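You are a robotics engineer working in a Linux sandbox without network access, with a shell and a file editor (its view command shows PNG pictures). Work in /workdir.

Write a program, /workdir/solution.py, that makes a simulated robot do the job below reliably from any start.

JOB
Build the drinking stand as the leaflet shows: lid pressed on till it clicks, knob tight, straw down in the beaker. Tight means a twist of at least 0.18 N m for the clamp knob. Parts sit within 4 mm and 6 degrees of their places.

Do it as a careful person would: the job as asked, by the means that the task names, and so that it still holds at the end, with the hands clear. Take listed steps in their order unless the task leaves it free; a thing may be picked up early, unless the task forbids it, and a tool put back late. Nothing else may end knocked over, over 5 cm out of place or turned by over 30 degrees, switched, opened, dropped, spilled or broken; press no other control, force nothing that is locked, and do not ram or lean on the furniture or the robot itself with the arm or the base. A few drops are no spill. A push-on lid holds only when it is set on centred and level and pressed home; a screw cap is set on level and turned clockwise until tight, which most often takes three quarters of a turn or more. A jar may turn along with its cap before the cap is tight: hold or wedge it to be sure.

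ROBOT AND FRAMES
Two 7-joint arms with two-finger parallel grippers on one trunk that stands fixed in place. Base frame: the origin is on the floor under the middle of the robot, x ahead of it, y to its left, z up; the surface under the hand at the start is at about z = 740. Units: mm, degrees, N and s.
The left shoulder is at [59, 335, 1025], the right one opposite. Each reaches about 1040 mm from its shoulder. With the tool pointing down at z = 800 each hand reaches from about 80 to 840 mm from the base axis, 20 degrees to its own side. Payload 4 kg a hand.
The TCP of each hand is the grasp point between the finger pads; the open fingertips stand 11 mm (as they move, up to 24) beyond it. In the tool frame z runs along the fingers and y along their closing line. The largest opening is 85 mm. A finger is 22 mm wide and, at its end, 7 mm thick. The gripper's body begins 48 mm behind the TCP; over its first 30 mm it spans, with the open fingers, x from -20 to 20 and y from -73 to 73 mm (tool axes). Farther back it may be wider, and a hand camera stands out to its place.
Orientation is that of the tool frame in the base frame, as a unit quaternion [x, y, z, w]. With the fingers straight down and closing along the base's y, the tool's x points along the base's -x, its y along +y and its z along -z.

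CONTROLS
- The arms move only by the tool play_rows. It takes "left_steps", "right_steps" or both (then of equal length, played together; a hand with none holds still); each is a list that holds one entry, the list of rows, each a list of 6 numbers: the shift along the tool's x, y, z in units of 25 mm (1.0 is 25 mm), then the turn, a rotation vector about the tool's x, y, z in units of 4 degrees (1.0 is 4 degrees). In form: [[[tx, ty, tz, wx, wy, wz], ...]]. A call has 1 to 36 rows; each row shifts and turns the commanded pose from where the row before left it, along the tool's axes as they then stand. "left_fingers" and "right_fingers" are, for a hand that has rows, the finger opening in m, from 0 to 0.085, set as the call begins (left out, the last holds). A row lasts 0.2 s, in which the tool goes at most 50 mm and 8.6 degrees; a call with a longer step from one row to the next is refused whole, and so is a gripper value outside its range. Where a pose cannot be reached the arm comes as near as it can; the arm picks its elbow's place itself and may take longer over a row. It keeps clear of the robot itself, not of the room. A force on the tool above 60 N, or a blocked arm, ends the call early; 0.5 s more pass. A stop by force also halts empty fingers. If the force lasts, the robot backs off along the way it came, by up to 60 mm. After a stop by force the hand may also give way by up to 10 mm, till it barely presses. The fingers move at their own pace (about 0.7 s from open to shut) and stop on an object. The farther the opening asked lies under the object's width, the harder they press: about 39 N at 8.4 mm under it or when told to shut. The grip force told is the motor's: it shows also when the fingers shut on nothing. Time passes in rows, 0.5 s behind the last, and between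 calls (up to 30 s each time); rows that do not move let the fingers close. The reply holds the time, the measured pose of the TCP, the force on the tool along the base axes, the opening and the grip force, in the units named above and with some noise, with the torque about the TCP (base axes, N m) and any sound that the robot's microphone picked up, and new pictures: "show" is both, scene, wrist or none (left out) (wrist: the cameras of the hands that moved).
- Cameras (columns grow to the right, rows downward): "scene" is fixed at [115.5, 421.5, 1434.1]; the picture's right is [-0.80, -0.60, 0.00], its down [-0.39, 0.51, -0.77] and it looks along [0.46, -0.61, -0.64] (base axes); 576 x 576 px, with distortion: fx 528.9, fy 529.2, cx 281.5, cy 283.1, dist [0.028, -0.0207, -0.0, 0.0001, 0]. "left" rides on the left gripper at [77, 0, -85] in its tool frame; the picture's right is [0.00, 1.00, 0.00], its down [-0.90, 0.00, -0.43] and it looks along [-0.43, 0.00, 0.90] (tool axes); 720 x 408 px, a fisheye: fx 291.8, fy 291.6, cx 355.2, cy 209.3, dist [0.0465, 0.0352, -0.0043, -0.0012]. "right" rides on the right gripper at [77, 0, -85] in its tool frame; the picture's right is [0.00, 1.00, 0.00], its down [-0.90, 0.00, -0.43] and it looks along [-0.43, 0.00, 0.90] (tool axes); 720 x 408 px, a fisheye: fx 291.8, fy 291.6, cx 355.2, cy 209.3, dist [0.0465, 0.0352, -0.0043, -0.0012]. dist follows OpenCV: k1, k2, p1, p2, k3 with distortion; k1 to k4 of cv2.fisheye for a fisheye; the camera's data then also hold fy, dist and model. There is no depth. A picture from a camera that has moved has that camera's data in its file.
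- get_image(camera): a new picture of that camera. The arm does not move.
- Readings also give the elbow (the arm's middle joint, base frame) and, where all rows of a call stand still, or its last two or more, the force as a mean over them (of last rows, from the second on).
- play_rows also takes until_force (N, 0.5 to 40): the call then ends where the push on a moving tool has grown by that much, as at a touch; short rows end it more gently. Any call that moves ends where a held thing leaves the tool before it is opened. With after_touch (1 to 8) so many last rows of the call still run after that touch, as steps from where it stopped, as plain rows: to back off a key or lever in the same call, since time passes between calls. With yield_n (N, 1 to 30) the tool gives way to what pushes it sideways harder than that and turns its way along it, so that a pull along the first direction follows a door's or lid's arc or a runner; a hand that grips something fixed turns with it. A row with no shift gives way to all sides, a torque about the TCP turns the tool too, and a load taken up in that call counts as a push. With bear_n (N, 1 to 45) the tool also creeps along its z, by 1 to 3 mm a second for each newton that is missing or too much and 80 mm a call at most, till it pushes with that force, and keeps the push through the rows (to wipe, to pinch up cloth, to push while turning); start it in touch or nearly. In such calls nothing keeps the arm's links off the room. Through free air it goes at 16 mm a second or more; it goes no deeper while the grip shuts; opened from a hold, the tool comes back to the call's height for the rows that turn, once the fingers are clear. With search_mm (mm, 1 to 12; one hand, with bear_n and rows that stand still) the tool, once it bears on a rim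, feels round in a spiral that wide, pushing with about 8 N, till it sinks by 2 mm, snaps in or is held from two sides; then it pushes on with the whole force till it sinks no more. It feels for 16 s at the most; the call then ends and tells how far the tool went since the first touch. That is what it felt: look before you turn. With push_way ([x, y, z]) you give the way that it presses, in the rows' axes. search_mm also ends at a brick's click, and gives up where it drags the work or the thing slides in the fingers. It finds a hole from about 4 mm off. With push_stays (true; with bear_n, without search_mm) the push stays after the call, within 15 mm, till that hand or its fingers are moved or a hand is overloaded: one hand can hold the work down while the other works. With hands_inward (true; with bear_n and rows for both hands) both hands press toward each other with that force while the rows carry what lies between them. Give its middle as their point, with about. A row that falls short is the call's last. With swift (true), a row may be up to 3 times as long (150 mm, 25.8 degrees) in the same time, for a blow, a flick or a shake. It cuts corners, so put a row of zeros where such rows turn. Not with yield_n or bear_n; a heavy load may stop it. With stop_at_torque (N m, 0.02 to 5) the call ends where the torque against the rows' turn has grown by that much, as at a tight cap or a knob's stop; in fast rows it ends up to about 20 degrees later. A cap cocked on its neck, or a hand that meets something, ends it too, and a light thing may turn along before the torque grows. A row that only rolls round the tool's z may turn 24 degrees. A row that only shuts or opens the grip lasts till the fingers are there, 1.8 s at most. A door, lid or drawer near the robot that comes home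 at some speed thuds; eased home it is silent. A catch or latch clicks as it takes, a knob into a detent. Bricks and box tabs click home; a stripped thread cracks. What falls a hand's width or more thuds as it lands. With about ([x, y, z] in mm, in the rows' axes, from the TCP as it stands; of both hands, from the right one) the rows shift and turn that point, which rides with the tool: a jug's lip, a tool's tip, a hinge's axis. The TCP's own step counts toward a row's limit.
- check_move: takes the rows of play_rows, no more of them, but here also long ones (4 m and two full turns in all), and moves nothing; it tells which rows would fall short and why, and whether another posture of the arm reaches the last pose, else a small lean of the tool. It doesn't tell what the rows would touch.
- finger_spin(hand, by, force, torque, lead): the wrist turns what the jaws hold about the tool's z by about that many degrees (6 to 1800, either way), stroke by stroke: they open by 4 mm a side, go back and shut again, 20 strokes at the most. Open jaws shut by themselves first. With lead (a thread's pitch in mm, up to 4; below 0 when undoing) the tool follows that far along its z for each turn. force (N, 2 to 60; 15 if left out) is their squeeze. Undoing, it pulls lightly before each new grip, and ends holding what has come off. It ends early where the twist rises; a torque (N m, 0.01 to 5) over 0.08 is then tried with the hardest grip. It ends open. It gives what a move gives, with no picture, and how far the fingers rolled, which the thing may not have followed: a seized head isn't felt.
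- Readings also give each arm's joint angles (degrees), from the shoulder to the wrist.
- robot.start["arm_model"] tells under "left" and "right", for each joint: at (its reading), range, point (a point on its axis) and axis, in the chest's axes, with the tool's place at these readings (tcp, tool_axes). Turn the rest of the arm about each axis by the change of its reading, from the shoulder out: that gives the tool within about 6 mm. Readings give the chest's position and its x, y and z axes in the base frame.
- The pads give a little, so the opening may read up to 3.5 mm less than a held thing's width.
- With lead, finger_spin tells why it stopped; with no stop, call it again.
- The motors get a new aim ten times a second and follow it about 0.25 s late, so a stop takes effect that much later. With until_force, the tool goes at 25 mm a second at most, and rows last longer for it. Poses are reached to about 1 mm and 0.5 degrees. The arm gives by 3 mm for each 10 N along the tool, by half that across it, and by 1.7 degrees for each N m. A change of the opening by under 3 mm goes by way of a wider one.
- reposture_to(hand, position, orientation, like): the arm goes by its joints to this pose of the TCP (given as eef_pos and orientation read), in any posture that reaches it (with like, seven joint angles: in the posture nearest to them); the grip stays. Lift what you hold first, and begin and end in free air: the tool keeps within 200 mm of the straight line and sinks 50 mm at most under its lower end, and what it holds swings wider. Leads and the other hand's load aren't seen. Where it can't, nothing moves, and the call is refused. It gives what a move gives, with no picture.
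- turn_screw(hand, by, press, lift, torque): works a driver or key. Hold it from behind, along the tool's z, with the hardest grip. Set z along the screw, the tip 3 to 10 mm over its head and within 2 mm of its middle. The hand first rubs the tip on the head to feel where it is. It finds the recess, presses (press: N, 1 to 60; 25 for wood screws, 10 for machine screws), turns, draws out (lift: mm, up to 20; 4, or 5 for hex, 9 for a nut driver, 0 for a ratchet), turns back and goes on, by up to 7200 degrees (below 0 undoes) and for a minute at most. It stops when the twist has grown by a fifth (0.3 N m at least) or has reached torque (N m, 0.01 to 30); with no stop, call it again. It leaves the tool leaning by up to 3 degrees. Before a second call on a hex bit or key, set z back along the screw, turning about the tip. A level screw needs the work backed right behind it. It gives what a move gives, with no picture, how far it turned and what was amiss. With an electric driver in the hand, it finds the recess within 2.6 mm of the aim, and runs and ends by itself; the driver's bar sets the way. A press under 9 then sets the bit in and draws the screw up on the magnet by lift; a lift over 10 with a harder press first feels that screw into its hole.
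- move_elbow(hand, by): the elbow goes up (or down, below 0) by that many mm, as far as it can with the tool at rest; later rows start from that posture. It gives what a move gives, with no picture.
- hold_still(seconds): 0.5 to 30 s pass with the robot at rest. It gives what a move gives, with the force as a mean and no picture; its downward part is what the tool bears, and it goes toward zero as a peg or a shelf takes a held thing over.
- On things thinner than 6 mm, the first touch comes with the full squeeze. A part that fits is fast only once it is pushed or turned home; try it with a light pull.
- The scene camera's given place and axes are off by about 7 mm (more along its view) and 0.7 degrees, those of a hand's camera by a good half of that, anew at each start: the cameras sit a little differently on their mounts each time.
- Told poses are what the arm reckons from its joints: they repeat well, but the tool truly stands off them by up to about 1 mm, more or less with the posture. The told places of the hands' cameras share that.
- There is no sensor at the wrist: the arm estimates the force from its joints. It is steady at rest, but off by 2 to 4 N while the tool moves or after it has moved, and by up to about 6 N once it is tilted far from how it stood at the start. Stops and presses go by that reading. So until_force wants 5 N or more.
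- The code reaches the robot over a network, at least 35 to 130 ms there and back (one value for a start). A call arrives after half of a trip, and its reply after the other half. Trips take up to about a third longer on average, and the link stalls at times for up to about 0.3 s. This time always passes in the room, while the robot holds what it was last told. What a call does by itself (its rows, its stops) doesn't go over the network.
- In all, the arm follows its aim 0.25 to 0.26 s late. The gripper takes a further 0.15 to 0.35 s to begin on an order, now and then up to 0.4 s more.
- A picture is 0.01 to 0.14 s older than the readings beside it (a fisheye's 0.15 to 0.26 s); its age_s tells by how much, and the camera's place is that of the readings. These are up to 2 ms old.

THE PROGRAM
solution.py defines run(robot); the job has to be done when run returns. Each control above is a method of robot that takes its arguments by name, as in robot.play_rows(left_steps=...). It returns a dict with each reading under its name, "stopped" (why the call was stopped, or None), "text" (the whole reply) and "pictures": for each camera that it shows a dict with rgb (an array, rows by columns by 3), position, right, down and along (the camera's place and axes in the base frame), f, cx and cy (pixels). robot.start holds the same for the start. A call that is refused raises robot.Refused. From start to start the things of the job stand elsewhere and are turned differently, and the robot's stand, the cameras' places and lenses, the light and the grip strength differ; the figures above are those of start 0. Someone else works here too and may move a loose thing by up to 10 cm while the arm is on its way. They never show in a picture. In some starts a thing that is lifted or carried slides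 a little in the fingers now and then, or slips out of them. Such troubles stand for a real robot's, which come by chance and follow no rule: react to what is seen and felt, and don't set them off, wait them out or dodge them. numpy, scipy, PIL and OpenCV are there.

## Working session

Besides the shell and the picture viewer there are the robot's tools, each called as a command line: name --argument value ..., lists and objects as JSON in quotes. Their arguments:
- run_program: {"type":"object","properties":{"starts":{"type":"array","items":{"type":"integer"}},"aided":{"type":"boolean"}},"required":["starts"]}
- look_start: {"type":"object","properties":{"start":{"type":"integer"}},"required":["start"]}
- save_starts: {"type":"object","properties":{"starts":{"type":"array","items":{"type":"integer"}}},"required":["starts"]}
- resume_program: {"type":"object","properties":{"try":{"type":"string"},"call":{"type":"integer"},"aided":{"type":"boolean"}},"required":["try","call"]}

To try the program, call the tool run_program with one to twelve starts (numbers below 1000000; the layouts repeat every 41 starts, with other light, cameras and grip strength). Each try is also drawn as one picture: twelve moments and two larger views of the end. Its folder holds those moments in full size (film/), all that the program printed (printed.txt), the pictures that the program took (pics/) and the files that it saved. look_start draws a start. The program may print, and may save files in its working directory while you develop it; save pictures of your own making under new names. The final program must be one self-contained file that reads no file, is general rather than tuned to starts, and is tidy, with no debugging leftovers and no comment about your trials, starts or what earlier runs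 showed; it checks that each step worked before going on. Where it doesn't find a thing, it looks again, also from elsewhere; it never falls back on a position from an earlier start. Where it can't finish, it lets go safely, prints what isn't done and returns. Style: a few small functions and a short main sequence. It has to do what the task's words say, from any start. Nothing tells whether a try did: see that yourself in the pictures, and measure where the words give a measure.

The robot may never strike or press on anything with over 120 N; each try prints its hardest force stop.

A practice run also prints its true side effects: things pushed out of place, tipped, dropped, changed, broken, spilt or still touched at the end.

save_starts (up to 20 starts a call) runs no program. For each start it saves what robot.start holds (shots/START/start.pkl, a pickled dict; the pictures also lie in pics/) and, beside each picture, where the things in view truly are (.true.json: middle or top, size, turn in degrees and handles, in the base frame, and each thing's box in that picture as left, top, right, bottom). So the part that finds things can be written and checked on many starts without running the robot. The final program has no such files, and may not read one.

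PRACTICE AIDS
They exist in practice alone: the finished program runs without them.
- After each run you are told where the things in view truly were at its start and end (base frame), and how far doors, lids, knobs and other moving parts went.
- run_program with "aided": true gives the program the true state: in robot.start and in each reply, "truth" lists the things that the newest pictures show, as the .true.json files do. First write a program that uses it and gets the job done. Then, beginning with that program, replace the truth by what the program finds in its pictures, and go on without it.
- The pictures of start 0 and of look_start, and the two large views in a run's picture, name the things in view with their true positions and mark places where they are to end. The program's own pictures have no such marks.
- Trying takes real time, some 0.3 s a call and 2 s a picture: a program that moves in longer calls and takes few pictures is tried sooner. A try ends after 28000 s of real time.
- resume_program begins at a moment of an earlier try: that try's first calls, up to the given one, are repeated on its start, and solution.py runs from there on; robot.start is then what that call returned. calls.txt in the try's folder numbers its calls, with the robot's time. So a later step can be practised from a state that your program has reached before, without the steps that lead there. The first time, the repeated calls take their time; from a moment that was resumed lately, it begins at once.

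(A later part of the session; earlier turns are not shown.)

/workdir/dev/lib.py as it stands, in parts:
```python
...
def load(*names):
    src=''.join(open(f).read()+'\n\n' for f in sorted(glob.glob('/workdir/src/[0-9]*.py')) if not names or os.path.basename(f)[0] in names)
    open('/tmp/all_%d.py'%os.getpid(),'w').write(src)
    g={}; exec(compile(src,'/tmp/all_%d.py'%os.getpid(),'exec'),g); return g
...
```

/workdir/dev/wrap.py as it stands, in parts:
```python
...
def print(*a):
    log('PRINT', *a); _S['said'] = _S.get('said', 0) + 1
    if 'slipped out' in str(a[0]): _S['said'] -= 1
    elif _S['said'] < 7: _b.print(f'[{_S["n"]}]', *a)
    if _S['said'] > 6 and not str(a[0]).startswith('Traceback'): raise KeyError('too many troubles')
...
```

```bash
cd /workdir; cp -r src dev/src_023; for s in 9 12 16 17 19; do echo "== $s"; grep -A40 'PLAN straw' runs/023_start$s/log.txt | grep -E 'PLAN|see straw|see guide|lower|seated|find straw' | cut -c1-150 | head -12; done
```

```text
== 9
[315] PLAN straw right cost 5 onto guide take [ 672.4 -449.3  961.  -151.6   21.2   -1.2] put [ 657.  -219.2  973.2 -149.3   20.     0. ]
[319]   see straw  0.76/0.43 n99  ERR [ 0.2  2.7 -1.3] tilt2 
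[323]   see straw  1.24/0.70 n124  ERR [-1.8  0.3 -1.3] tilt2 
[330]   see straw held 0.97/0.62 0.99/0.63 1.03/0.67 1.04/0.67 0.94/0.57 n103  ERR [-0.7  0.1 -1.2] tilt1 slid 0.6
[330]   see guide  1.27/0.60 n183  ERR [-0.5 -0.  -0. ] yaw -0.3 
[333]   see straw held 1.00/0.66 1.01/0.67 1.03/0.70 1.08/0.72 0.98/0.63 n104  ERR [-1.1  0.3 -0.4] slid 0.2
[333]   see guide  1.29/0.62 n178  ERR [-0.3  0.8 -0. ] yaw -0.1 
[335] lower straw 0.3
[339] seated straw False 0.49/0.19 n74  ERR [ 1.7  0.2 -1.3] rel [-0.5  1.2  0.   0.  -0.  -0. ]
[367] find straw  base [ 659.1 -218.   756. ] [-0.  0.  1.] 1.16/0.62 0.16/0.11 0.15/0.07 0.49/0.11 0.45/0.07 n254
[379] find straw  base [ 659.1 -218.   756. ] [-0.  0.  1.] 1.12/0.58 0.12/0.09 0.11/0.06 0.51/0.11 0.51/0.14 n464
== 12
[340] PLAN straw right cost 5 onto guide take [ 692.1 -318.1  961.  -156.9   21.3   -1.5] put [ 608.5  -19.7  973.2 -119.7   20.    -0. ]
[344]   see straw  0.74/0.41 n36  ERR [ 1.7 -0.4 -0.3] 
[348]   see straw  1.24/0.67 n122  ERR [-1.3  0.1 -0.3] 
[355]   see straw held 1.04/0.68 1.04/0.68 1.08/0.71 1.08/0.71 1.00/0.65 n104  ERR [-0.1 -0.3 -0.2] slid 0.7
[355]   see guide  1.35/0.68 n182  ERR [-0.4  1.  -0. ] yaw 0.2 
[358]   see straw held 1.04/0.65 1.04/0.66 1.12/0.71 1.12/0.70 1.03/0.64 n103  ERR [-1.1 -0.6  0.1] slid 0.1
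[358]   see guide  1.33/0.65 n180  ERR [-0.5  0.7 -0. ] yaw 0.1 
[360] lower straw 0.5
[364] seated straw False 0.33/0.12 n82  ERR [ 1.1  0.1 -0.3] rel [-0.1  1.6 -0.   0.   0.   0. ]
[392] find straw  base [610. -18. 756.] [-0.  0.  1.] 1.26/0.64 0.18/0.07 0.22/0.10 0.72/0.15 0.60/0.07 n126
[404] find straw  base [610. -18. 756.] [0. 0. 1.] 1.14/0.58 0.19/0.12 0.18/0.09 0.71/0.13 0.66/0.10 n338
== 16
[285] PLAN straw right cost 2 onto guide take [ 682.9 -520.   961.4 -166.5   11.4   -1.2] put [ 608.5 -218.2  973.6 -149.8   10.     0. ]
[289]   see straw  0.96/0.51 n118  ERR [ 3.7  1.  -1.3] tilt2 
[293]   see straw  1.24/0.74 n124  ERR [ 0.1  0.  -1.3] tilt2 
[300]   see straw held 1.10/0.67 1.17/0.73 1.19/0.75 1.10/0.65 1.13/0.68 n109  ERR [-0.6  0.2  0.7] tilt1 slid 0.8
[300]   see guide  1.25/0.63 n194  ERR [-0.3 -0.2 -0. ] yaw 0.5 
[303]   see straw held 1.06/0.67 1.07/0.68 1.10/0.69 1.05/0.63 1.00/0.62 n105  ERR [-0.8 -0.5  0.5] tilt1 slid 0.1
[303]   see guide  1.27/0.63 n194  ERR [ 0.   0.5 -0. ] yaw 0.7 
[305] lower straw 3.1
[309] seated straw False 0.40/0.12 n79  ERR [ 1.   0.7 -1.3] tilt1 rel [-0.2  2.2 -0.  -0.   0.  -0. ]
[337] find straw  base [ 609.6 -217.8  756. ] [ 0. -0.  1.] 1.11/0.58 0.04/0.03 0.05/0.04 0.45/0.13 0.44/0.09 n181
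[349] find straw  base [ 609.6 -217.8  756. ] [ 0. -0.  1.] 1.08/0.57 0.04/0.03 0.05/0.04 0.57/0.17 0.54/0.14 n386
== 17
[338] PLAN straw right cost 2 onto guide take [ 583.8 -432.9  961.4 -145.2   11.8   -0.3] put [ 459.6 -169.5  973.6 -119.7   10.    -0. ]
[342]   see straw  1.26/0.73 n120  ERR [-0.3  0.4 -1.3] tilt2 
[346]   see straw  0.97/0.50 n124  ERR [ 1.6  1.6 -1.3] tilt2 
[353]   see straw held 0.98/0.54 0.97/0.53 1.02/0.58 1.01/0.55 1.01/0.56 n109  ERR [ 0.5  1.6 -0.8] tilt1 slid 0.8
[353]   see guide  1.34/0.70 n189  ERR [ 0.  -0.8 -0. ] yaw -0.1 
[356]   see straw held 0.94/0.51 0.97/0.51 0.97/0.54 0.98/0.53 0.92/0.51 n109  ERR [-0.1  0.5 -1.1] tilt1 slid 0.5
[356]   see guide  1.34/0.71 n184  ERR [-0.2 -0.1 -0. ] yaw -0.3 
[358] lower straw -0.0
[362] seated straw False 0.40/0.13 n67  ERR [-1.7  0.8 -0.3] rel [ 0.5  0.3  0.  -0.  -0.  -0. ]
[390] find straw  base [ 459.8 -168.   756. ] [ 0. -0.  1.] 1.03/0.53 0.14/0.08 0.12/0.08 0.69/0.59 0.37/0.35 n143
[402] find straw  base [ 459.8 -168.   756. ] [ 0. -0.  1.] 1.05/0.54 0.13/0.07 0.15/0.10 0.75/0.61 0.39/0.33 n353
== 19
[289] PLAN straw right cost 3 onto guide take [ 560.2 -486.1  961.5 -158.8   10.7   -1.7] put [ 557.9 -168.5  973.6 -150.9   10.    -0. ]
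[293]   see straw  1.14/0.54 n120  ERR [ 1.8  0.8 -1.3] tilt2 
[297]   see straw  1.19/0.53 n124  ERR [ 1.8  0.6 -1.3] tilt2 
[304]   see straw held 0.91/0.57 0.96/0.59 0.96/0.61 0.91/0.59 0.90/0.58 n109  ERR [ 1.6  1.  -0.7] tilt1 slid 1.0
[304]   see guide  1.19/0.55 n204  ERR [ 0.2  1.4 -0. ] yaw -0.2 
[307]   see straw held 1.02/0.59 1.13/0.65 1.10/0.64 1.01/0.61 1.03/0.65 n109  ERR [ 2.2  0.8 -3. ] tilt1 slid 4.0
[307]   see guide  1.17/0.57 n187  ERR [-0.2  0.9 -0. ] yaw -0.4 
[309] lower straw -2.7
[313] seated straw False 0.34/0.14 n74  ERR [ 2.6  1.1 -1.3] tilt1 rel [-0.3 -0.2 -0.   0.   0.  -0. ]
[341] find straw  base [ 560.2 -168.5  756. ] [-0.  0.  1.] 1.04/0.60 0.15/0.12 0.14/0.08 0.76/0.12 0.89/0.23 n144
[353] find straw  base [ 560.2 -168.5  756. ] [-0.  0.  1.] 0.97/0.50 0.08/0.06 0.15/0.08 0.65/0.10 0.60/0.10 n356
```

```bash
cd /workdir && dev/L 023_start10 335 400 'see base|see block' 190 | head -40; echo ....; dev/L 023_start10 450 630 'see base|see block| at |find (block|leaf|base)' 190 | head -40
```

```text
[336] at right [ 570. -320. 1026. -117. 12. -0.] J [-40. 40. -66. 78. 28. 76. 41.] tw 43
[337] see straw 0.87/0.72 n122 ERR [-0.3 -0.1 -1.3] tilt2 
[340] at right [ 575. -311. 961. -118. 12. -0.] J [-38. 43. -62. 84. 30. 66. 38.] tw 39
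[341] see straw 0.99/0.48 n124 ERR [ 1.5 2.5 -1.3] tilt2 
[347] at right [ 506. -67. 1164. -121. 10. 0.] J [ -0. 32. -59. 56. 26. 95. 12.] tw 13
[348] see straw held 0.85/0.54 0.84/0.53 0.88/0.55 0.86/0.54 0.79/0.52 n106 ERR [-2.7 -3.6 5.5] tilt1 slid 24.6
[348] see guide 1.19/0.61 n195 ERR [ 0.1 0.8 -0. ] yaw -0.9 
[351] at right [ 505. -75. 1138. -121. 19. 0.] J [-15. 27. -66. 73. 21. 77. 14.] tw 12
[352] see straw held 0.88/0.48 0.87/0.47 0.84/0.47 0.78/0.48 0.69/0.48 n102 ERR [-3.1 -4.1 5.1] tilt10 slid 0.3
[352] see guide 0.98/0.56 n181 ERR [ 0.2 0.9 -0. ] yaw -0.7 
[354] play_rows right [ 506.3 -75.5 1079.6] op 10.8 F [0.7, -0.9, 0.5] TOUCH []
[355] play_rows right [ 505.7 -75.8 1072.7] op 10.8 F [0.1, 0.1, -0.5] TOUCH []
[355] lower straw 106.4
[357] at right [ 506. -74. 1140. -121. 18. -0.] J [-14. 27. -64. 72. 20. 77. 14.] tw 12
[358] see straw held 0.68/0.43 0.78/0.61 0.77/0.61 0.72/0.64 0.63/0.64 n101 ERR [-0.8 -1. 24.1] tilt16 slid 32.3
[358] see guide 1.01/0.61 n137 ERR [-1.4 0.6 -0. ] yaw -0.5 
[360] at right [ 503. -76. 1120. -121. 13. 0.] J [ -9. 29. -61. 70. 22. 82. 12.] tw 10
[361] see straw held 0.82/0.44 0.86/0.47 0.85/0.41 0.93/0.49 0.85/0.45 n101 ERR [-1.9 -2.8 15.2] tilt11 slid 11.0
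[361] see guide 1.03/0.57 n185 ERR [-0.5 0.2 -0. ] yaw 0.2 
[363] at right [ 503. -75. 1128. -121. 14. -0.] J [ -9. 29. -61. 69. 22. 82. 13.] tw 11
[364] see straw held 0.93/0.47 0.94/0.48 1.02/0.52 0.98/0.49 0.98/0.52 n104 ERR [-4.1 -4.7 9.2] tilt12 slid 6.2
[364] see guide 0.95/0.56 n184 ERR [-0.6 1. -0. ] yaw 0.5 
[366] at right [ 505. -73. 1134. -121. 15. 0.] J [ -9. 29. -61. 69. 22. 82. 13.] tw 11
[367] see straw held 1.02/0.50 1.01/0.49 1.01/0.51 0.95/0.52 0.93/0.51 n103 ERR [-3.9 -4.7 10.1] tilt12 slid 0.4
[367] see guide 0.94/0.55 n169 ERR [-0.2 0.4 -0. ] yaw -0.0 
[369] play_rows right [ 505.7 -72.9 1068.5] op 10.8 F [-0.7, -1.2, -1.1] TOUCH []
[370] PRINT Trouble: nothing is under the straw.
[374] at right [ 574. -312. 1010. -117. 15. -0.] J [-41. 40. -64. 81. 25. 70. 43.] tw 42
[375] see straw held 1.05/0.51 1.13/0.62 1.11/0.64 1.03/0.60 1.04/0.61 n104 ERR [-2.8 -4.9 -3.7] tilt27 slid 59.8
[378] at right [ 583. -296. 1002. -117. -6. -1.] J [-17. 43. -51. 66. 35. 90. 34.] tw 35
[379] see straw held 1.28/0.73 1.27/0.71 1.24/0.69 1.04/0.66 1.04/0.67 n114 ERR [-3.5 -5.8 -2.1] tilt5 slid 0.3
[381] play_rows right [ 583. -295.2 985.1] op 10.8 F [0.1, -0.8, 0.8] TOUCH []
[381] lower straw 25.0
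[383] at right [ 582. -297. 1002. -117. -7. -0.] J [-17. 43. -52. 66. 36. 90. 34.] tw 34
[384] see straw held 1.31/0.73 1.35/0.74 1.30/0.72 1.13/0.69 1.08/0.66 n115 ERR [-3.4 -5.5 -1.1] tilt5 slid 0.2
[386] play_rows right [ 582.9 -292.8 984.9] op 10.8 F [-1.5, 0.2, 1.2] TOUCH []
[386] lower straw 24.8
[388] at right [ 583. -293. 1002. -117. -7. -0.] J [-16. 43. -51. 66. 36. 90. 34.] tw 34
[389] see straw held 1.25/0.72 1.25/0.71 1.21/0.67 1.02/0.66 1.03/0.67 n115 ERR [-3.1 -5.4 -1.6] tilt5 slid 0.2
[391] play_rows right [ 585.1 -294.8 985.2] op 10.8 F [-1.3, 0.0, 0.9] TOUCH []
....
[451] see straw held 1.21/0.72 1.24/0.72 1.24/0.71 1.05/0.69 1.02/0.68 n114 ERR [-3.1 -5.5 -1.7] tilt5 slid 0.1
[454] see straw held 1.28/0.73 1.27/0.72 1.25/0.71 1.06/0.67 0.99/0.64 n114 ERR [-3.1 -5.2 -1.1] tilt5 slid 0.1
[456] play_rows right [ 578.3 -300.2 985. ] op 10.8 F [-0.5, 0.4, 1.1] TOUCH []
[456] lower straw 24.9
[457] PRINT Trouble: the straw does not go in.
[461] see straw held 1.36/0.70 1.39/0.72 1.39/0.73 1.23/0.70 1.19/0.68 n114 ERR [-2.4 -5.4 -1.4] tilt5 slid 0.4
[464] see straw held 1.36/0.74 1.37/0.71 1.33/0.70 1.14/0.67 1.11/0.65 n115 ERR [-2.9 -5.5 -1.7] tilt5 slid 0.2
[466] play_rows right [ 582.1 -296.5 984.9] op 10.8 F [0.2, -0.8, 1.8] TOUCH []
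[466] lower straw 24.8
[469] see straw held 1.36/0.74 1.35/0.72 1.33/0.72 1.13/0.67 1.14/0.68 n115 ERR [-2.7 -5.7 -2.2] tilt6 slid 0.4
[471] play_rows right [ 582.7 -292.4 961.2] op 0.0 F [-0.1, 0.2, 0.4] stopped in row 5 (right hand): the held thing left the tool; the commanded pose is now the []
[471] PRINT Trouble: the straw slipped out.
[476] reposture_to right [ 349.7 -470.4 1099.7] op 32.9 F [0.7, 1.0, -1.2] []
[485] reposture_to left [ 349.6 470.1 1100.4] op 85.2 F [0.9, 0.4, -1.9] []
[497] find straw DOUBT None None None 0.31/0.13 0.17/0.12 0.17/0.11 0.48/0.13 0.59/0.26 n168
[498] reposture_to right [ 350. -469.6 1100.1] op 84.8 F [-0.2, -0.6, -0.2] []
[511] reposture_to left [ 349.9 469.9 1100.5] op 85.2 F [0.1, -0.5, -0.7] []
[523] find straw None [ 586.6 -300.8 773.7] [-0.5 -0.9 -0.1] 0.24/0.11 0.19/0.11 0.19/0.11 0.58/0.19 0.44/0.18 n226
[535] find straw None [ 585. -300.3 777.9] [-0.5 -0.9 -0.2] 0.42/0.22 0.20/0.12 0.21/0.12 1.02/0.57 0.56/0.23 n287
[538] reposture_to right [ 349.1 -470.2 1100.1] op 84.8 F [0.6, -0.3, -0.6] []
[539] PLAN straw right cost 75 onto guide take [ 489.3 -491.2 768.8 -300.2 -18.6 12.6] put [509.4 -91.8 968.3 -90.2 80. -0. ]
[543] see straw 1.20/0.65 n144 ERR [ 0.5 0.2 -1.3] tilt99 
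[547] see straw 1.31/0.64 n115 ERR [ 0. -0.4 -1.3] tilt99 
[552] play_rows right [ 497.3 -322.3 963. ] op 0.0 F [-0.2, -0.2, 0.1] stopped in row 16 (right hand): the held thing left the tool; the commanded pose is now th []
[552] PRINT Trouble: the straw slipped out.
[555] reposture_to right [ 349.8 -470.3 1100.4] op 0.0 F [1.3, -0.4, -1.1] []
[568] reposture_to left [ 349.9 470.3 1100.6] op 85.2 F [0.2, -0.8, -2.3] []
[580] find straw None [ 384.2 -209.7 744.3] [ 0.6 -0.8 -0. ] 0.32/0.14 0.17/0.10 0.12/0.09 0.41/0.06 0.43/0.08 n170
[592] find straw None [ 383.8 -211. 742.8] [ 0.6 -0.8 0. ] 0.34/0.15 0.16/0.09 0.13/0.08 0.99/0.57 0.44/0.09 n169
[595] reposture_to right [ 349.7 -470.3 1100.7] op 85.2 F [0.5, 0.1, -0.1] []
[596] PLAN straw right cost 63 onto guide take [ 504.1 -390.6 768.4 -232.9 -19.2 -7.4] put [509.5 -91.1 972.5 -90.3 70. -0. ]
[600] see straw 1.20/0.53 n143 ERR [-0.2 0.3 -0.9] tilt89 
[604] see straw 1.14/0.48 1.06/0.41 1.06/0.41 n139 ERR [-1. -0.5 -0.9] tilt89 
[611] see straw held 0.84/0.47 0.98/0.56 0.98/0.56 1.00/0.59 0.88/0.50 n116 ERR [ 0.6 3.8 -5.8] tilt1 slid 8.1
[611] see guide 1.10/0.66 n144 ERR [-0.3 -0.5 -0. ] yaw 0.5 
[614] see straw held 0.95/0.50 0.97/0.51 0.96/0.52 0.92/0.47 0.84/0.46 n115 ERR [ 0.3 4.4 -5.9] tilt1 slid 0.5
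[614] see guide 0.57/0.38 n104 ERR [-17. -2.1 -0. ] yaw 14.7 
[617] see straw held 1.05/0.66 1.02/0.66 1.04/0.66 0.95/0.60 0.87/0.56 n115 ERR [-0.2 4.1 -6.7] tilt1 slid 1.1
[617] see guide 0.52/0.35 n112 ERR [-15.6 -1.6 -0. ] yaw 16.5 
[619] play_rows right [504.7 -92.6 973.8] op 10.8 F [2.8, -1.2, 2.0] TOUCH []
```

```bash
cd /workdir && cat dev/show.py; python3 dev/show.py 023_start10 347,351 3 250,90,470,330 2; cp /tmp/m.png /tmp/a.png; python3 dev/show.py 023_start9 338 3 250,90,470,330 1; cp /tmp/m.png /tmp/b.png; grep -n "at right" runs/023_start9/log.txt | tail -12 | head -5
```

```text
import sys; sys.path.insert(0,'/workdir/dev')
from lib import *
g=load('1','2'); globals().update(g)
# show.py run n1,n2 [scale] [crop x0,y0,x1,y1] [cols]
run=sys.argv[1]; ns=[int(x) for x in sys.argv[2].split(',')]; sc=int(sys.argv[3]) if len(sys.argv)>3 else 1
crop=[int(x) for x in sys.argv[4].split(',')] if len(sys.argv)>4 and sys.argv[4]!='-' else None
C=catalogue(); ims=[]
for r,p in replay(g,run,ns):
    T=r.get('after') or {n:v[0] for n,v in r['things'].items()}
    if r['held'] and 'after' not in r: T[r['held']]=r['pose']@r['hold']
    for n,t in C.items(): t.pose=T[n]
    K=[t for t in C.values() if t.pose is not None]
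    im=p.shot['rgb'].copy(); im=(255*(im/255.)**.7).astype(np.uint8); im=cv2.resize(im,None,fx=sc,fy=sc,interpolation=cv2.INTER_CUBIC)
    cs,_=cv2.findContours(cv2.resize(p.free.astype(np.uint8),None,fx=sc,fy=sc),cv2.RETR_LIST,cv2.CHAIN_APPROX_NONE); cv2.drawContours(im,cs,-1,(0,90,255),1)
    for th in K:
        e=outline(th,th.pose,p,[o for o in K if o is not th])
        for q in p.project(mapped(inv(p.pose)@th.pose,e[:,:3])):
            u,v=np.round((q+.5)*sc-.5).astype(int); im[v:v+1+(sc>1),u:u+1+(sc>1)]=(255,0,255)
    if crop: im=im[crop[1]*sc:crop[3]*sc,crop[0]*sc:crop[2]*sc].copy()
    cv2.putText(im,str(r['n']),(4,14),0,.5,(255,255,0),1); ims.append(im)
tile(ims,'/tmp/m.png',int(sys.argv[5]) if len(sys.argv)>5 else 2)
186:[296]   at right [ 658. -139. 1018. -150.   -0.    0.] J [  6.  53. -43.  36.  34.  98.   0.] tw 1
194:[318]   at right [ 654. -460. 1021. -151.   21.   -1.] J [-48.  44. -58.  69.  26.  67.  27.] tw 27
197:[322]   at right [ 674. -443.  962. -151.   20.   -1.] J [-44.  48. -55.  72.  30.  60.  23.] tw 23
200:[329]   at right [ 657. -220. 1166. -149.   20.   -0.] J [-16.  37. -56.  48.  28.  86.   6.] tw 8
204:[332]   at right [ 656. -220. 1146. -149.   20.    0.] J [-17.  36. -56.  54.  28.  82.   5.] tw 6Traceback (most recent call last):
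  File "/workdir/dev/show.py", line 21, in <module>
    tile(ims,'/tmp/m.png',int(sys.argv[5]) if len(sys.argv)>5 else 2)
    ~~~~^^^^^^^^^^^^^^^^^^^^^^^^^^^^^^^^^^^^^^^^^^^^^^^^^^^^^^^^^^^^^
  File "/workdir/dev/lib.py", line 37, in tile
    h=max(i.shape[0] for i in ims); w=max(i.shape[1] for i in ims)
ValueError: max() iterable argument is empty
Traceback (most recent call last):
  File "/workdir/dev/show.py", line 21, in <module>
    tile(ims,'/tmp/m.png',int(sys.argv[5]) if len(sys.argv)>5 else 2)
    ~~~~^^^^^^^^^^^^^^^^^^^^^^^^^^^^^^^^^^^^^^^^^^^^^^^^^^^^^^^^^^^^^
  File "/workdir/dev/lib.py", line 37, in tile
    h=max(i.shape[0] for i in ims); w=max(i.shape[1] for i in ims)
ValueError: max() iterable argument is empty
```

```bash
cd /workdir && python3 dev/show.py 023_start10 348,352 3 250,60,470,330 2; cp /tmp/m.png /tmp/a.png; python3 dev/show.py 023_start9 339 3 250,60,470,330 1; python3 -c "
from PIL import Image; a=Image.open('/tmp/a.png'); b=Image.open('/tmp/m.png'); c=Image.new('RGB',(a.width+b.width,a.height)); c.paste(a,(0,0)); c.paste(b,(a.width,0)); c.save('/tmp/m.png')"
```

```text
(no output)
```

View /tmp/m.png

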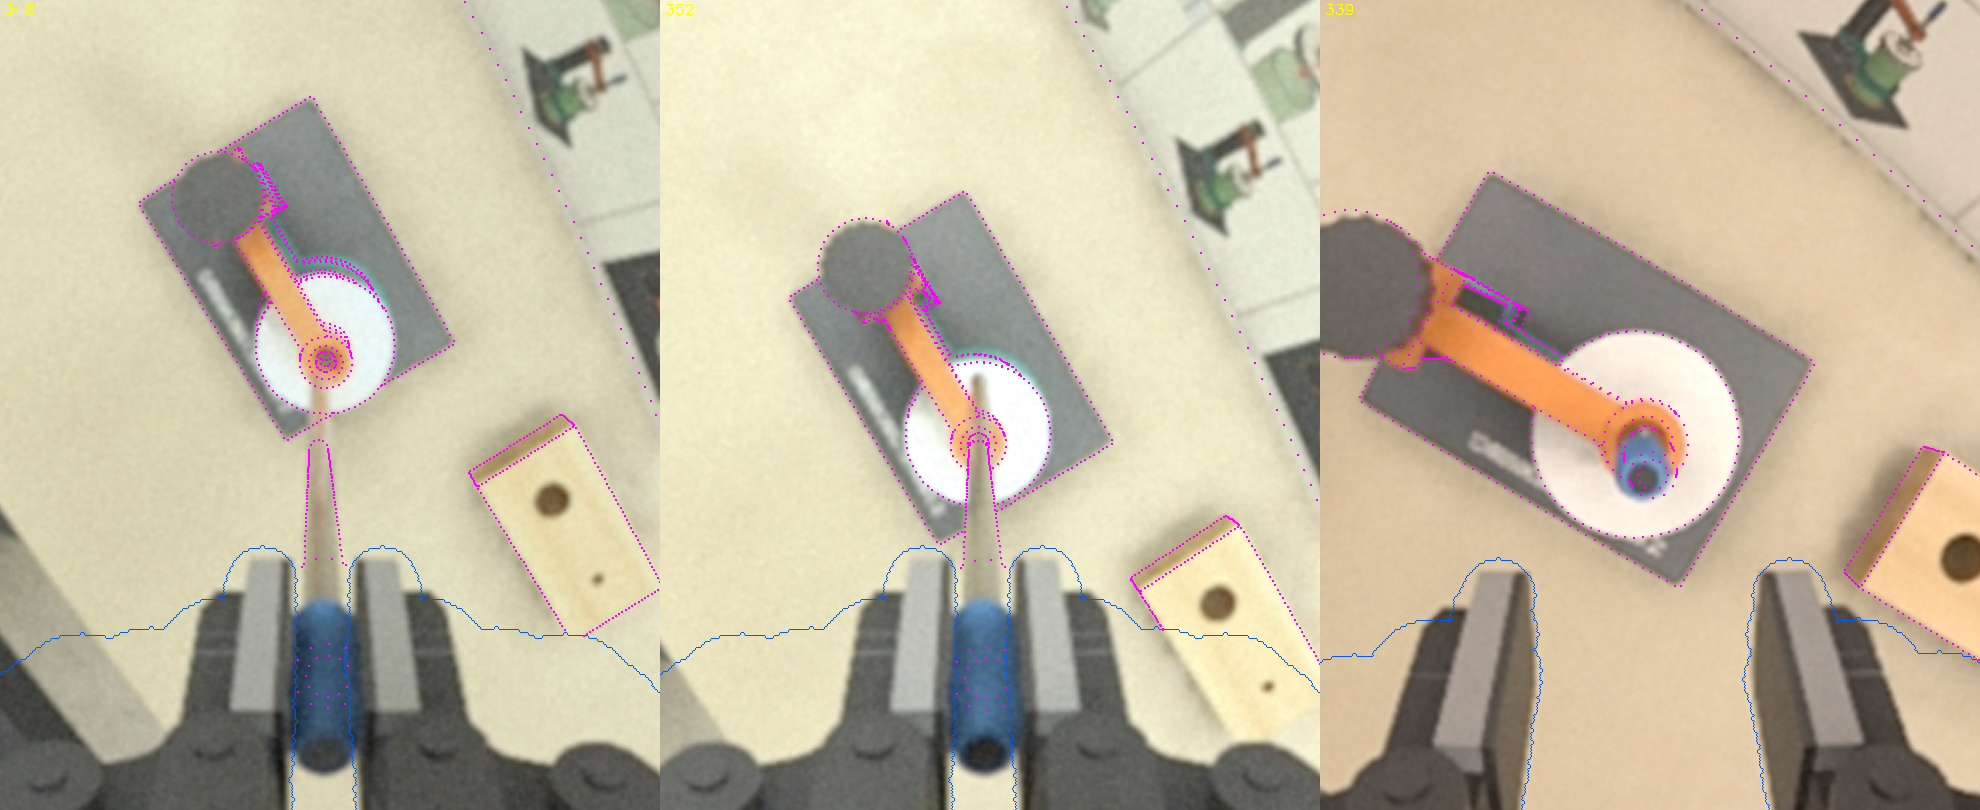

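```bash
cd /workdir && dev/L 023_start11 315 378 'see base|see block' 170 | head -42; echo ....; dev/L 023_start11 456 550 'see base|see block| at |find (block|leaf|base)' 170 | tail -22
```

```text
[315] finger_spin left [510.6 -40.4 949.4] op 49.2 F [-0.5, 1.2, -1.2] the twist at the wrist rose to the torque asked for ['fingers rolled: 32.0', 'strokes: 2', 'stopped
[321] reposture_to left [ 350.3 470.1 1100.2] op 56.4 F [0.5, -0.5, -0.4] []
[322] PLAN straw right cost 3 onto guide take [ 554.5 -319.6 961.5 -145.8 10.6 -1.6] put [ 510.9 -118.7 973.6 -119.8 10. 0. ]
[325] at right [ 545. -327. 1026. -146. 11. -1.] J [-41. 31. -59. 85. 22. 69. 16.] tw 10
[326] see straw 0.92/0.43 n116 ERR [ 1.2 0.8 -0.3] 
[329] at right [ 554. -312. 962. -146. 9. -0.] J [-34. 34. -54. 91. 28. 61. 10.] tw 5
[330] see straw 1.12/0.50 n124 ERR [ 1.2 1.4 -0.3] 
[336] at right [ 510. -120. 1167. -120. 10. -0.] J [ -9. 30. -62. 58. 24. 95. 18.] tw 20
[337] see straw held 1.02/0.52 1.07/0.61 1.11/0.61 1.06/0.57 0.94/0.56 n108 ERR [ 1.2 2.4 -0.8] slid 0.7
[337] see guide 1.40/0.74 n188 ERR [-0.4 -0.6 -0. ] yaw -0.4 
[339] at right [ 510. -120. 1146. -120. 10. -0.] J [-11. 31. -64. 63. 25. 92. 17.] tw 18
[340] see straw held 0.91/0.50 0.99/0.61 1.01/0.58 0.88/0.52 0.87/0.53 n107 ERR [-2.1 -2.6 16.5] slid 36.6
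[340] see guide 1.33/0.71 n204 ERR [-0.3 -0.6 -0. ] yaw -0.6 
[343] at right [ 504. -132. 1128. -119. 22. 1.] J [-32. 25. -73. 82. 16. 70. 24.] tw 19
[344] see straw held 0.97/0.53 0.91/0.49 0.94/0.53 0.77/0.48 0.76/0.50 n95 ERR [-3.1 -5.1 15.4] tilt13 slid 1.0
[344] see guide 1.29/0.74 n167 ERR [ 0.2 -0.4 -0. ] yaw -0.4 
[346] play_rows right [ 504. -131. 1065.3] op 10.8 F [0.7, 0.0, -0.1] TOUCH []
[347] PRINT Trouble: nothing is under the straw.
[351] at right [ 543. -320. 1004. -145. 22. 0.] J [-51. 28. -63. 99. 19. 49. 20.] tw 9
[352] see straw held 0.87/0.45 1.02/0.57 0.92/0.57 0.91/0.57 0.86/0.55 n94 ERR [-33.9 -23.8 -12.1] tilt49 slid 21.0
[354] at right [ 542. -321. 987. -146. 16. -1.] J [-45. 30. -59. 96. 21. 54. 17.] tw 8
[355] see straw held 1.05/0.59 1.10/0.63 0.97/0.61 0.94/0.59 0.92/0.57 n103 ERR [-34. -24.2 -8. ] tilt44 slid 0.3
[357] PRINT Trouble: nothing is under the straw.
[361] at right [ 542. -322. 1007. -146. 16. -1.] J [-46. 29. -60. 94. 20. 57. 17.] tw 8
[362] see straw held 1.01/0.58 1.07/0.59 0.97/0.60 0.95/0.59 0.92/0.58 n101 ERR [-33.9 -22.8 -7.4] tilt43 slid 0.8
[364] at right [ 542. -321. 986. -146. 16. -1.] J [-45. 30. -58. 96. 21. 54. 17.] tw 7
[365] see straw held 0.97/0.58 0.98/0.61 0.93/0.58 0.92/0.58 0.90/0.56 n103 ERR [-32.4 -21.9 -7.4] tilt43 slid 1.3
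[367] PRINT Trouble: nothing is under the straw.
[371] at right [ 540. -321. 1008. -146. 16. -1.] J [-46. 29. -61. 94. 20. 57. 17.] tw 8
[372] see straw held 0.95/0.55 0.94/0.58 0.95/0.60 0.94/0.58 0.88/0.55 n105 ERR [-9.3 -5.7 0.4] tilt43 slid 83.7
[375] at right [ 556. -313. 992. -146. -13. -0.] J [-16. 44. -46. 65. 31. 95. 9.] tw 7
[376] see straw held 1.26/0.55 1.32/0.62 1.23/0.60 1.21/0.62 1.15/0.62 n112 ERR [-3.7 -2.2 -2.9] tilt14 slid 31.9
....
[482] see straw held 1.41/0.72 1.43/0.75 1.28/0.70 1.17/0.72 1.01/0.72 n123 ERR [-2.9 -2. -0.5] tilt1 slid 0.3
[484] play_rows right [ 571.5 -303.6 981.2] op 10.8 F [-0.2, 0.0, -0.7] TOUCH []
[484] lower straw 25.9
[487] see straw held 1.39/0.72 1.40/0.74 1.31/0.68 1.15/0.69 1.03/0.72 n123 ERR [-3.4 -1.7 -0.8] tilt1 slid 0.1
[489] play_rows right [ 569.3 -301.5 955.4] op 10.8 F [0.3, 0.3, 0.6] TOUCH []
[489] lower straw 0.1
[491] PRINT Trouble: the right arm stopped short.
[494] reposture_to right [ 349.9 -470.2 1099.8] op 33.6 F [-0.1, 0.5, -1.4] []
[507] reposture_to left [ 350.3 469.8 1099.4] op 85.2 F [1.3, -0.9, -1.0] []
[519] find straw block [ 554.6 -312.8 744. ] [0. 0. 1.] 0.45/0.29 0.18/0.12 1.22/0.68 0.82/0.47 n210
[520] reposture_to right [ 350.6 -470.6 1099.8] op 85.2 F [0.3, 0.1, -1.0] []
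[521] PLAN straw right cost 9 onto guide take [ 560.6 -307.3 961.5 -115.5 -11.5 -0.8] put [ 510.3 -117.1 973.6 -30.1 -10. -0. ]
[525] see straw 1.07/0.53 n124 ERR [-0.1 1. -1.4] tilt2 
[529] see straw 1.16/0.52 n126 ERR [ 0.2 0.3 -1.3] tilt2 
[536] see straw held 1.02/0.66 1.01/0.67 1.00/0.68 0.93/0.65 0.89/0.64 n114 ERR [-0. -0.4 -0.7] tilt1 slid 1.0
[536] see guide 1.39/0.79 n201 ERR [ 0.8 -1. -0. ] yaw 0.0 
[539] see straw held 1.05/0.67 1.08/0.70 1.08/0.68 0.99/0.65 0.96/0.64 n113 ERR [ 0.7 -0.6 -1.1] tilt1 slid 1.4
[539] see guide 1.40/0.71 n189 ERR [ 0.7 -1.1 -0. ] yaw 0.0 
[541] play_rows right [ 505.1 -116.8 973.9] op 10.8 F [-0.1, 0.0, 1.2] TOUCH []
[541] lower straw -0.0
[545] seated straw True 1.03/0.59 n72 ERR [ 1.6 -0. -1.3] tilt1 rel [-0.3 -0.9 -0. -0.3 0.6 0. ]
[548] reposture_to right [ 349.8 -470.1 1099.7] op 33.6 F [-0.2, -1.1, -0.8] []
```

```bash
cd /workdir && dev/L 023_start18 268 400 'see block| at |play_rows' 170 | (head -22; echo ...; tail -32); dev/L 023_start18 85 125 'see block|see base| at |play_rows' 170 | head -20
```

```text
[270] reposture_to right [ 350. -470. 1100.] op 34.0 F [1.4, 0.6, -0.9] []
[271] PLAN knob right cost 1 onto post take [ 343.2 -157.7 772.5 -106.6 -0. -0. ] put [ 509.1 59.8 954.5 -120.4 0. -0. ]
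[275] see knob 1.26/0.59 n66 ERR [-0.3 0.1 0.3] 
[279] see knob 1.10/0.58 0.73/0.17 0.73/0.17 n76 ERR [0.1 0.2 0.3] 
[286] see knob held 0.99/0.41 1.06/0.46 1.03/0.43 0.68/0.19 0.59/0.23 n55 ERR [-0.8 0.2 -1. ] slid 0.8
[286] see post 1.25/0.70 n84 ERR [-1. 0.1 0.2] yaw -0.3 
[286] see base 1.18/0.74 0.72/0.27 0.73/0.27 n264 ERR [-1. 0.5 -0. ] yaw 0.1 
[289] see knob held 1.00/0.41 1.04/0.44 1.04/0.44 0.72/0.18 0.64/0.23 n55 ERR [-1.2 -0.8 -0.5] slid 8.7
[289] see post 1.12/0.69 n61 ERR [-1.2 -0.1 0.2] yaw -0.4 
[289] see base 1.19/0.73 0.72/0.26 0.73/0.27 n273 ERR [-1.1 0.5 -0. ] yaw 0.0 
[293] see knob held 0.86/0.40 0.83/0.37 0.86/0.42 0.86/0.42 0.76/0.36 n47 ERR [-0.6 -0.3 -1.2] tilt25 slid 0.2
[293] see post 0.00/0.00 n0 ERR [-1.1 -0.5 0.2] yaw -0.4 
[293] see base 1.26/0.82 n124 ERR [-1. 0.2 -0. ] yaw -0.0 
[295] lower knob 5.9
[298] see knob held 0.86/0.40 0.88/0.41 0.87/0.40 0.84/0.38 0.77/0.36 n47 ERR [-0.3 -0.6 -0.9] tilt25 slid 0.2
[298] see post 0.00/0.00 n0 ERR [-0.8 -0.4 0.2] yaw -0.4 
[298] see base 1.27/0.87 n127 ERR [-0.7 0.3 -0. ] yaw -0.1 
[300] lower knob 6.4
[303] see knob held 0.84/0.39 0.85/0.40 0.84/0.40 0.84/0.39 0.75/0.36 n47 ERR [-0.4 -0.9 -0.4] tilt25 slid 0.2
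[303] see post 0.00/0.00 n0 ERR [-1. -0.3 0.2] yaw -0.4 
[303] see base 1.23/0.84 n124 ERR [-0.9 0.4 -0. ] yaw -0.1 
[305] lower knob 6.3
...
[86] seated post True 1.42/0.72 n163 ERR [-0.2 0.1 0.2] yaw -0.2 rel [ 0.4 -0.4 -0. 0. 0. 0.1]
[89] reposture_to left [ 349.6 470.2 1099.7] op 38.0 F [0.7, -0.4, -2.1] []
[90] PLAN ring right cost 47 onto post take [344.4 125.6 772.3 17.6 -20. -0. ] put [ 509.7 22.6 816.2 -270.2 -20. -0. ]
[94] see ring 1.48/0.76 n334 ERR [-0.3 -0.3 -0. ] yaw 0.2 
[98] see ring 1.40/0.73 n323 ERR [ 0. -0.3 -0. ] yaw 0.2 
[106] see ring held 0.89/0.24 1.36/0.71 1.37/0.71 0.90/0.29 0.66/0.17 n223 ERR [ 0.1 0.3 -0.2] yaw -0.0 tilt2 slid 5.0
[106] see post 1.43/0.80 n124 ERR [-0.4 1.1 0.2] yaw 0.1 
[106] PRINT Trouble: the ring has slid too far in the fingers.
[111] see ring held 1.36/0.73 1.36/0.74 1.33/0.72 0.84/0.26 0.55/0.31 n227 ERR [-0.5 0.2 -0.5] yaw 0.3 slid 0.1
[114] see ring held 1.36/0.74 1.36/0.74 1.36/0.73 0.84/0.26 0.56/0.33 n228 ERR [ 0.2 0.1 -0.6] yaw 0.3 slid 0.1
[116] lower ring -0.4
[121] reposture_to right [ 349.8 -470.1 1100.2] op 34.0 F [1.2, 0.8, -0.4] []
[122] PLAN ring right cost 48 onto post take [343.9 124.1 772.2 17.2 -20. -0. ] put [ 509.6 23.7 816.2 -269.9 -20. 0. ]
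```

```bash
cd /workdir && python3 dev/show.py 023_start18 286,289,293 4 280,170,430,340 3; cp /tmp/m.png /tmp/a.png; python3 dev/show.py 023_start11 337,340,344 4 280,150,430,340 3; python3 -c "
from PIL import Image; a=Image.open('/tmp/a.png'); b=Image.open('/tmp/m.png'); c=Image.new('RGB',(a.width,a.height+b.height)); c.paste(a,(0,0)); c.paste(b,(0,a.height)); c.save('/tmp/m.png')"
```

```text
(no output)
```

View /tmp/m.png

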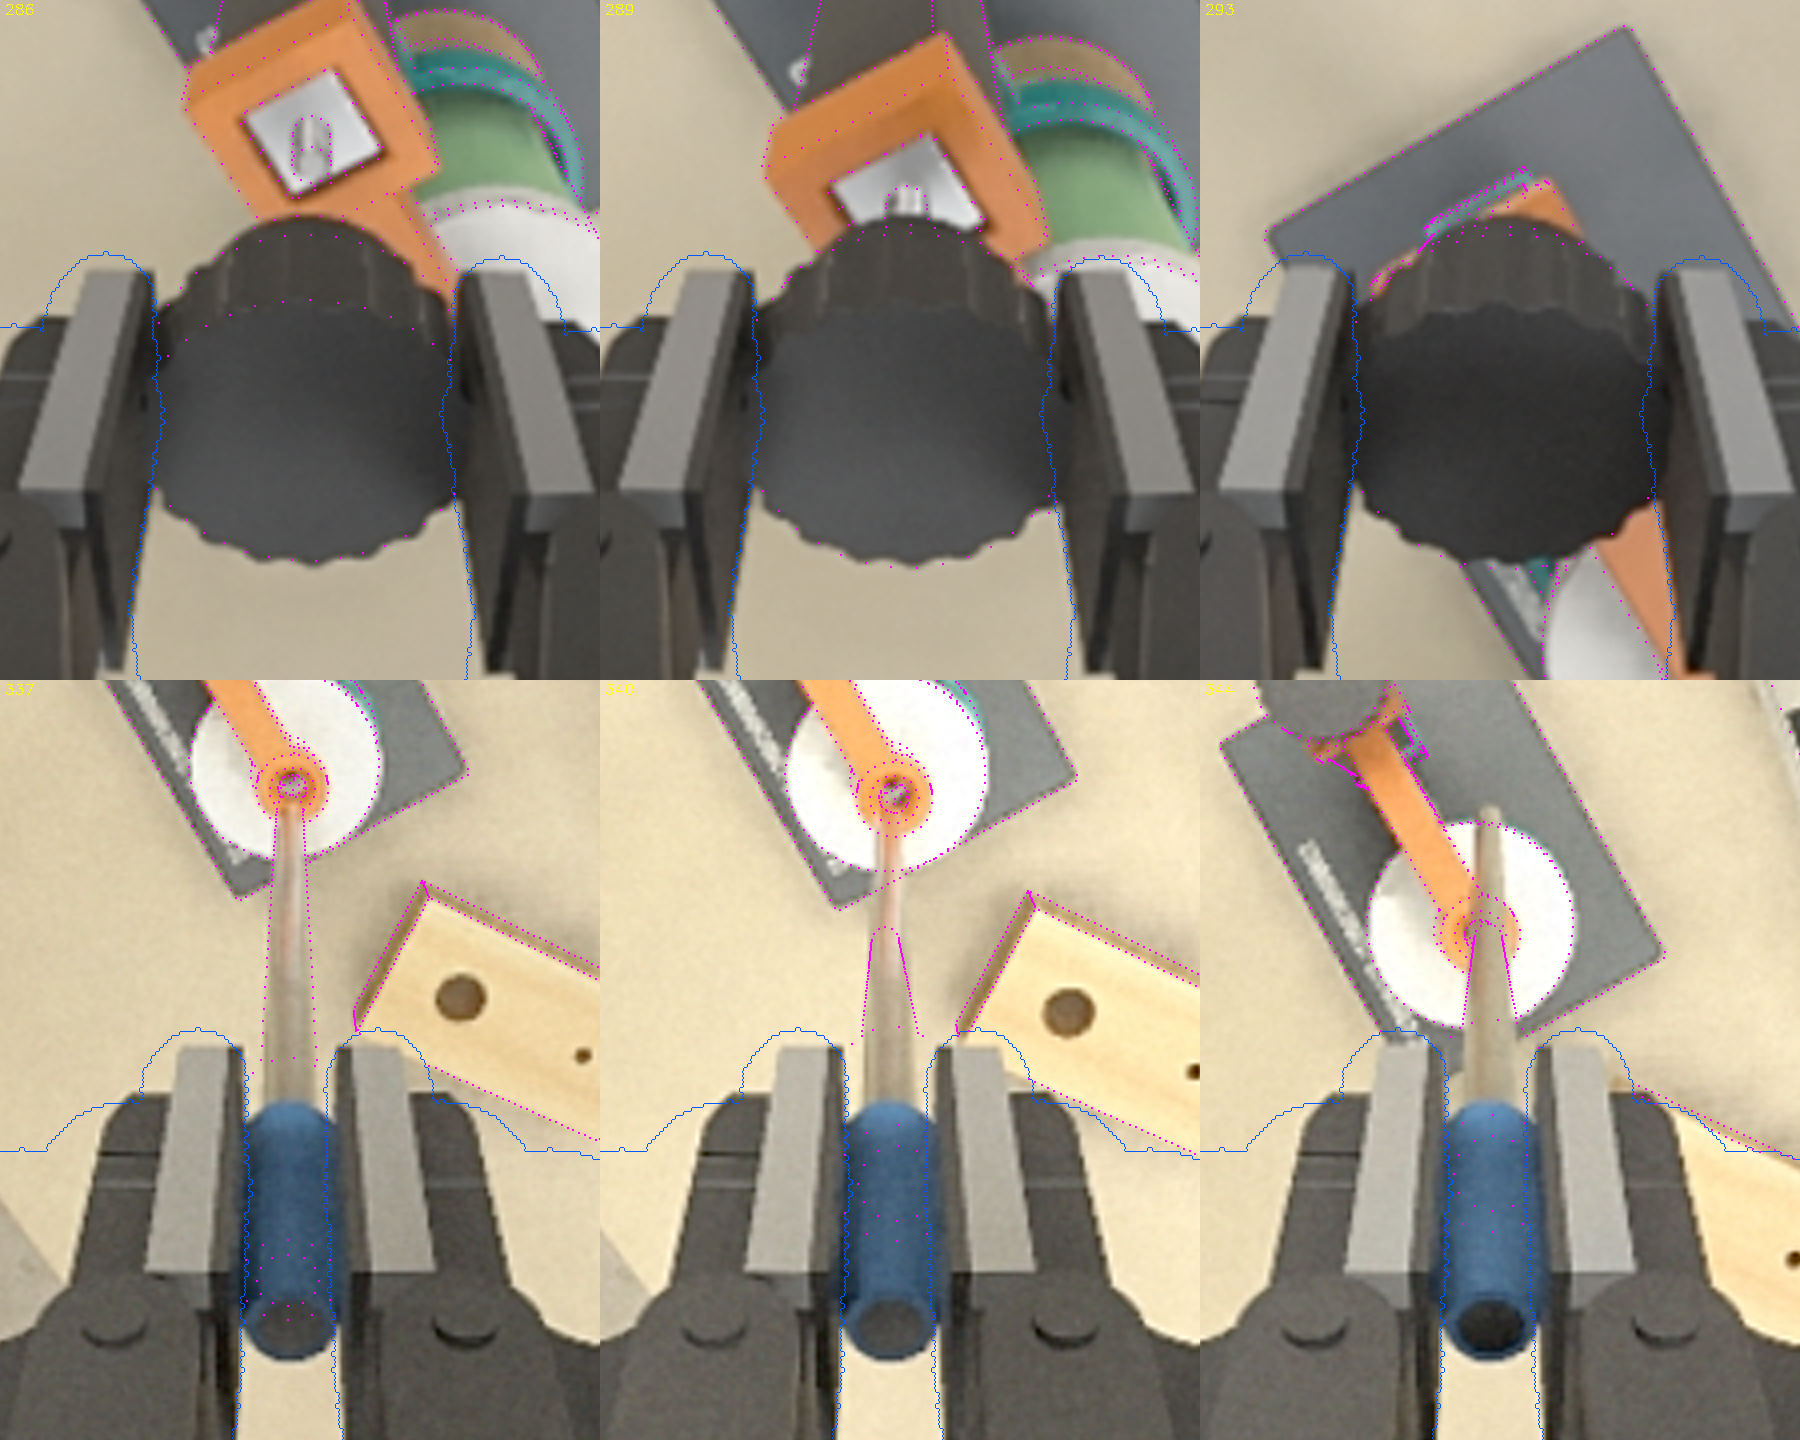

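```bash
cd /workdir && cat dev/dims.py | head -40; cat dev/reinspect.py; cat dev/slides.py | head -30; python3 - <<'E'
import pickle
R=pickle.load(open('/workdir/runs/023_start18/pics.pkl','rb'))
seen={}
for r in R:
    for k,t in r['truth'].items(): seen.setdefault(k,t)
for k,t in seen.items(): print(k,t['size'],t['foot_top_z'],t['centre'])
E
```

```text
import sys; sys.path.insert(0,'/workdir/dev')
from lib import *
g=load('1','2'); globals().update(g)
R=[x for run in sys.argv[2:] for x in replay(g,run,{r['n'] for r in pickle.load(open(f'/workdir/runs/{run}/pics.pkl','rb')) if 'after' in r and not r['held'] and r['n']<500},False)]
M={
'spacer':([11.9,8.2,100.4],lambda a,b,h:[box(0,a,a,0,h,'black'),box(0,b,b,0,h)],4),
'knob':([12,12.5,16.6,24.5],lambda a,h,b,t:[cone(0,a,a,0,h,'black'),cone(0,b,b,h,t,'black')],0),
'lid':([32,7,10,10.7,24.5,4.2,6.5,22],lambda r,l,h,b,t,i,f,fz:[cone(0,26.5,26.5,0,l,'white'),cone(0,r,r,l,h,'white'),cone(0,b,b,h,t,'white'),cone(0,i,i,0,fz),cone(0,i,f,fz,t)],0),
'ring':([14.1,8.2,6,34.2,29.8,16,77.7],lambda a,b,w,o,i,h,x:[box(0,a,a,0,h,'teal'),box(30,16,w,0,h,'teal'),cone(x,o,o,0,h,'teal'),cone(x,i,i,0,h),box(0,b,b,0,h)],1),
'guide':([14.2,8.2,6,10.5,4.2,6.8,16,78,15],lambda a,b,w,o,i,f,h,x,t:[box(0,a,a,0,h,'orange'),box(42,28,w,h-t,t,'orange'),cone(x,o,o,0,h,'orange'),cone(x,i,i,0,h-2.5),cone(x,i,f,h-2.5,h),box(0,b,b,0,h)],1),
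'base':([50,85,60,9.5,14,38,78,33,12,9],lambda x,a,b,h,s,t,dx,r,dh,i:[box(x,a,b,0,h,'slate'),box(0,s,s,h,t,'slate'),cone(dx,r,r,h,dh,'wood'),box(0,i,i,13,t)],1),
'post':([8,162,14,31,3,173],lambda a,h,c,ch,s,t:[box(0,a,a,0,h,'steel'),box(0,c,c,25,ch,'steel'),cone(0,s,s,h,t,'steel')],4),
'block':([65,35,30],lambda a,b,h:[box(0,a,b,0,h,'wood')],2),
'straw':([3.5,185,5.4,207,4.2,224,2.9],lambda r,l,b,m,t,h,i:[cone(0,r,r,0,l,'steel'),cone(0,b,b,l,m,'blue'),cone(0,b,t,m,h,'blue'),cone(0,i,i,h-8,h)],0),
'beaker':([24.8,29.1,112,26.9],lambda a,b,h,i:[cone(0,a,b,0,h,'green'),cone(0,i-4,i,4,h)],0),
}
C=catalogue()
for name in sys.argv[1].split(','):
    x,make,turns=M[name]; x=np.array(x,float); S=[]; sg=[3,3,.01,.01,.01,3] if name!='straw' else [1,1,.01,2,2,1]
    for r,p in R:
        A=r.get('after') or {}; T=A.get(name); car=r['things'][name][1]
        if T is None or r['held'] or T[2,2]<.9 or (car=='base' and name not in('post','straw','knob','lid')) or (car=='base' and name=='knob'): continue
        d=norm(mapped(T,C[name].middle)[0]-p.pose[:3,3]); T=T.copy(); T[2,3]=740+(C[name].seat[2,3] if car=='base' else {'post':5,'straw':4}[name] if car else 0)
        if name!='straw': T=frame(*T[:3,3],heading(T))
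        O=[]
        for n,t in catalogue().items() if 0 else C.items():
            if n!=name and A.get(n) is not None:
                import copy; t=copy.copy(t); t.pose=A[n]
                if norm(t.pose[:2,3]-T[:2,3])<150: O.append(t)
        if d<(330 if name in('base','block') else 235):
            f=refine(Thing(name,make(*x),turns),T,[p],O,sg)
            if f.seen>50 and f.support>.4: S.append((p,f.pose,O,d))
    S=S[::max(1,len(S)//14)]
    def val(x):
        t=Thing(name,make(*x),turns); return np.array([refine(t,T,[p],O,sg).support for p,T,O,_ in S])
    best=val(x); print(name,len(S),'from',x,round(best.mean(),3))
    for st in (.6,.3,.15):
        for i in range(len(x)):
            for s in (st,-st):
                for _ in range(4):
import sys; sys.path.insert(0,'/workdir/dev')
from lib import *
np.set_printoptions(precision=1)
g=load(); globals().update(g); C=catalogue()
class B(Bench):
    def __init__(s): s.things=C
for run in sys.argv[1:]:
    R=pickle.load(open(f'/workdir/runs/{run}/pics.pkl','rb')); ns=[b['n'] for a,b in zip(R,R[1:]) if b['held'] and not a['held']][:9]; out=[]
    for r,p in replay(g,run,ns):
        h=p.hand; h.held=t=C[r['held']]; h.hold=r['hold']; B().inspect(h,p)
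        out.append(f"{r['n']} {t.name} slid {t.apart(t.pose,r['pose']@r['hold']):.1f} {mapped(t.pose,t.middle)[0]-r['truth'][t.name]['centre']}")
    print(run,' | '.join(out))
import sys; sys.path.insert(0,'/workdir/dev')
from lib import *
np.set_printoptions(precision=1)
for run in sys.argv[1:]:
    R=pickle.load(open(f'/workdir/runs/{run}/pics.pkl','rb')); ref=None
    for a,b in zip(R,R[1:]):
        n=b['held']
        if not n or n not in b['truth']: continue
        loc=lambda r:(np.linalg.inv(r['pose'])@[*r['truth'][n]['centre'],1])[:3]
        if a['held']!=n: ref=loc(a) if n in a['truth'] else loc(b); last=ref
        if np.linalg.norm(loc(b)-last)>2.6:
            print(run,b['n'],n,'true shift in tool',loc(b)-ref,'gravity',-b['pose'][2,:3],'tilt',b['truth'][n]['tilt']); last=loc(b)
post [28.0, 28.0, 173.0] [745.0, 918.0] [509.0, -208.0, 831.0]
ring [127.0, 69.0, 16.0] [740.0, 756.0] [333.0, 121.0, 748.0]
spacer [25.0, 25.0, 100.0] [740.0, 840.0] [632.0, 203.0, 790.0]
beaker [58.0, 58.0, 112.0] [740.0, 852.0] [651.0, 83.0, 796.0]
guide [103.0, 29.0, 16.0] [740.0, 756.0] [656.0, -213.0, 748.0]
straw [11.0, 11.0, 225.0] [744.0, 969.0] [535.0, -271.0, 857.0]
lid [64.0, 64.0, 25.0] [740.0, 765.0] [489.0, 216.0, 752.0]
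knob [34.0, 34.0, 25.0] [740.0, 765.0] [345.0, -158.0, 752.0]
base [170.0, 120.0, 38.0] [740.0, 778.0] [510.0, 10.0, 759.0]
None [420.0, 193.0, 265.0] [740.0, 1005.0] [821.0, 117.0, 873.0]
block [130.0, 70.0, 30.0] [740.0, 770.0] [521.0, -236.0, 755.0]
```

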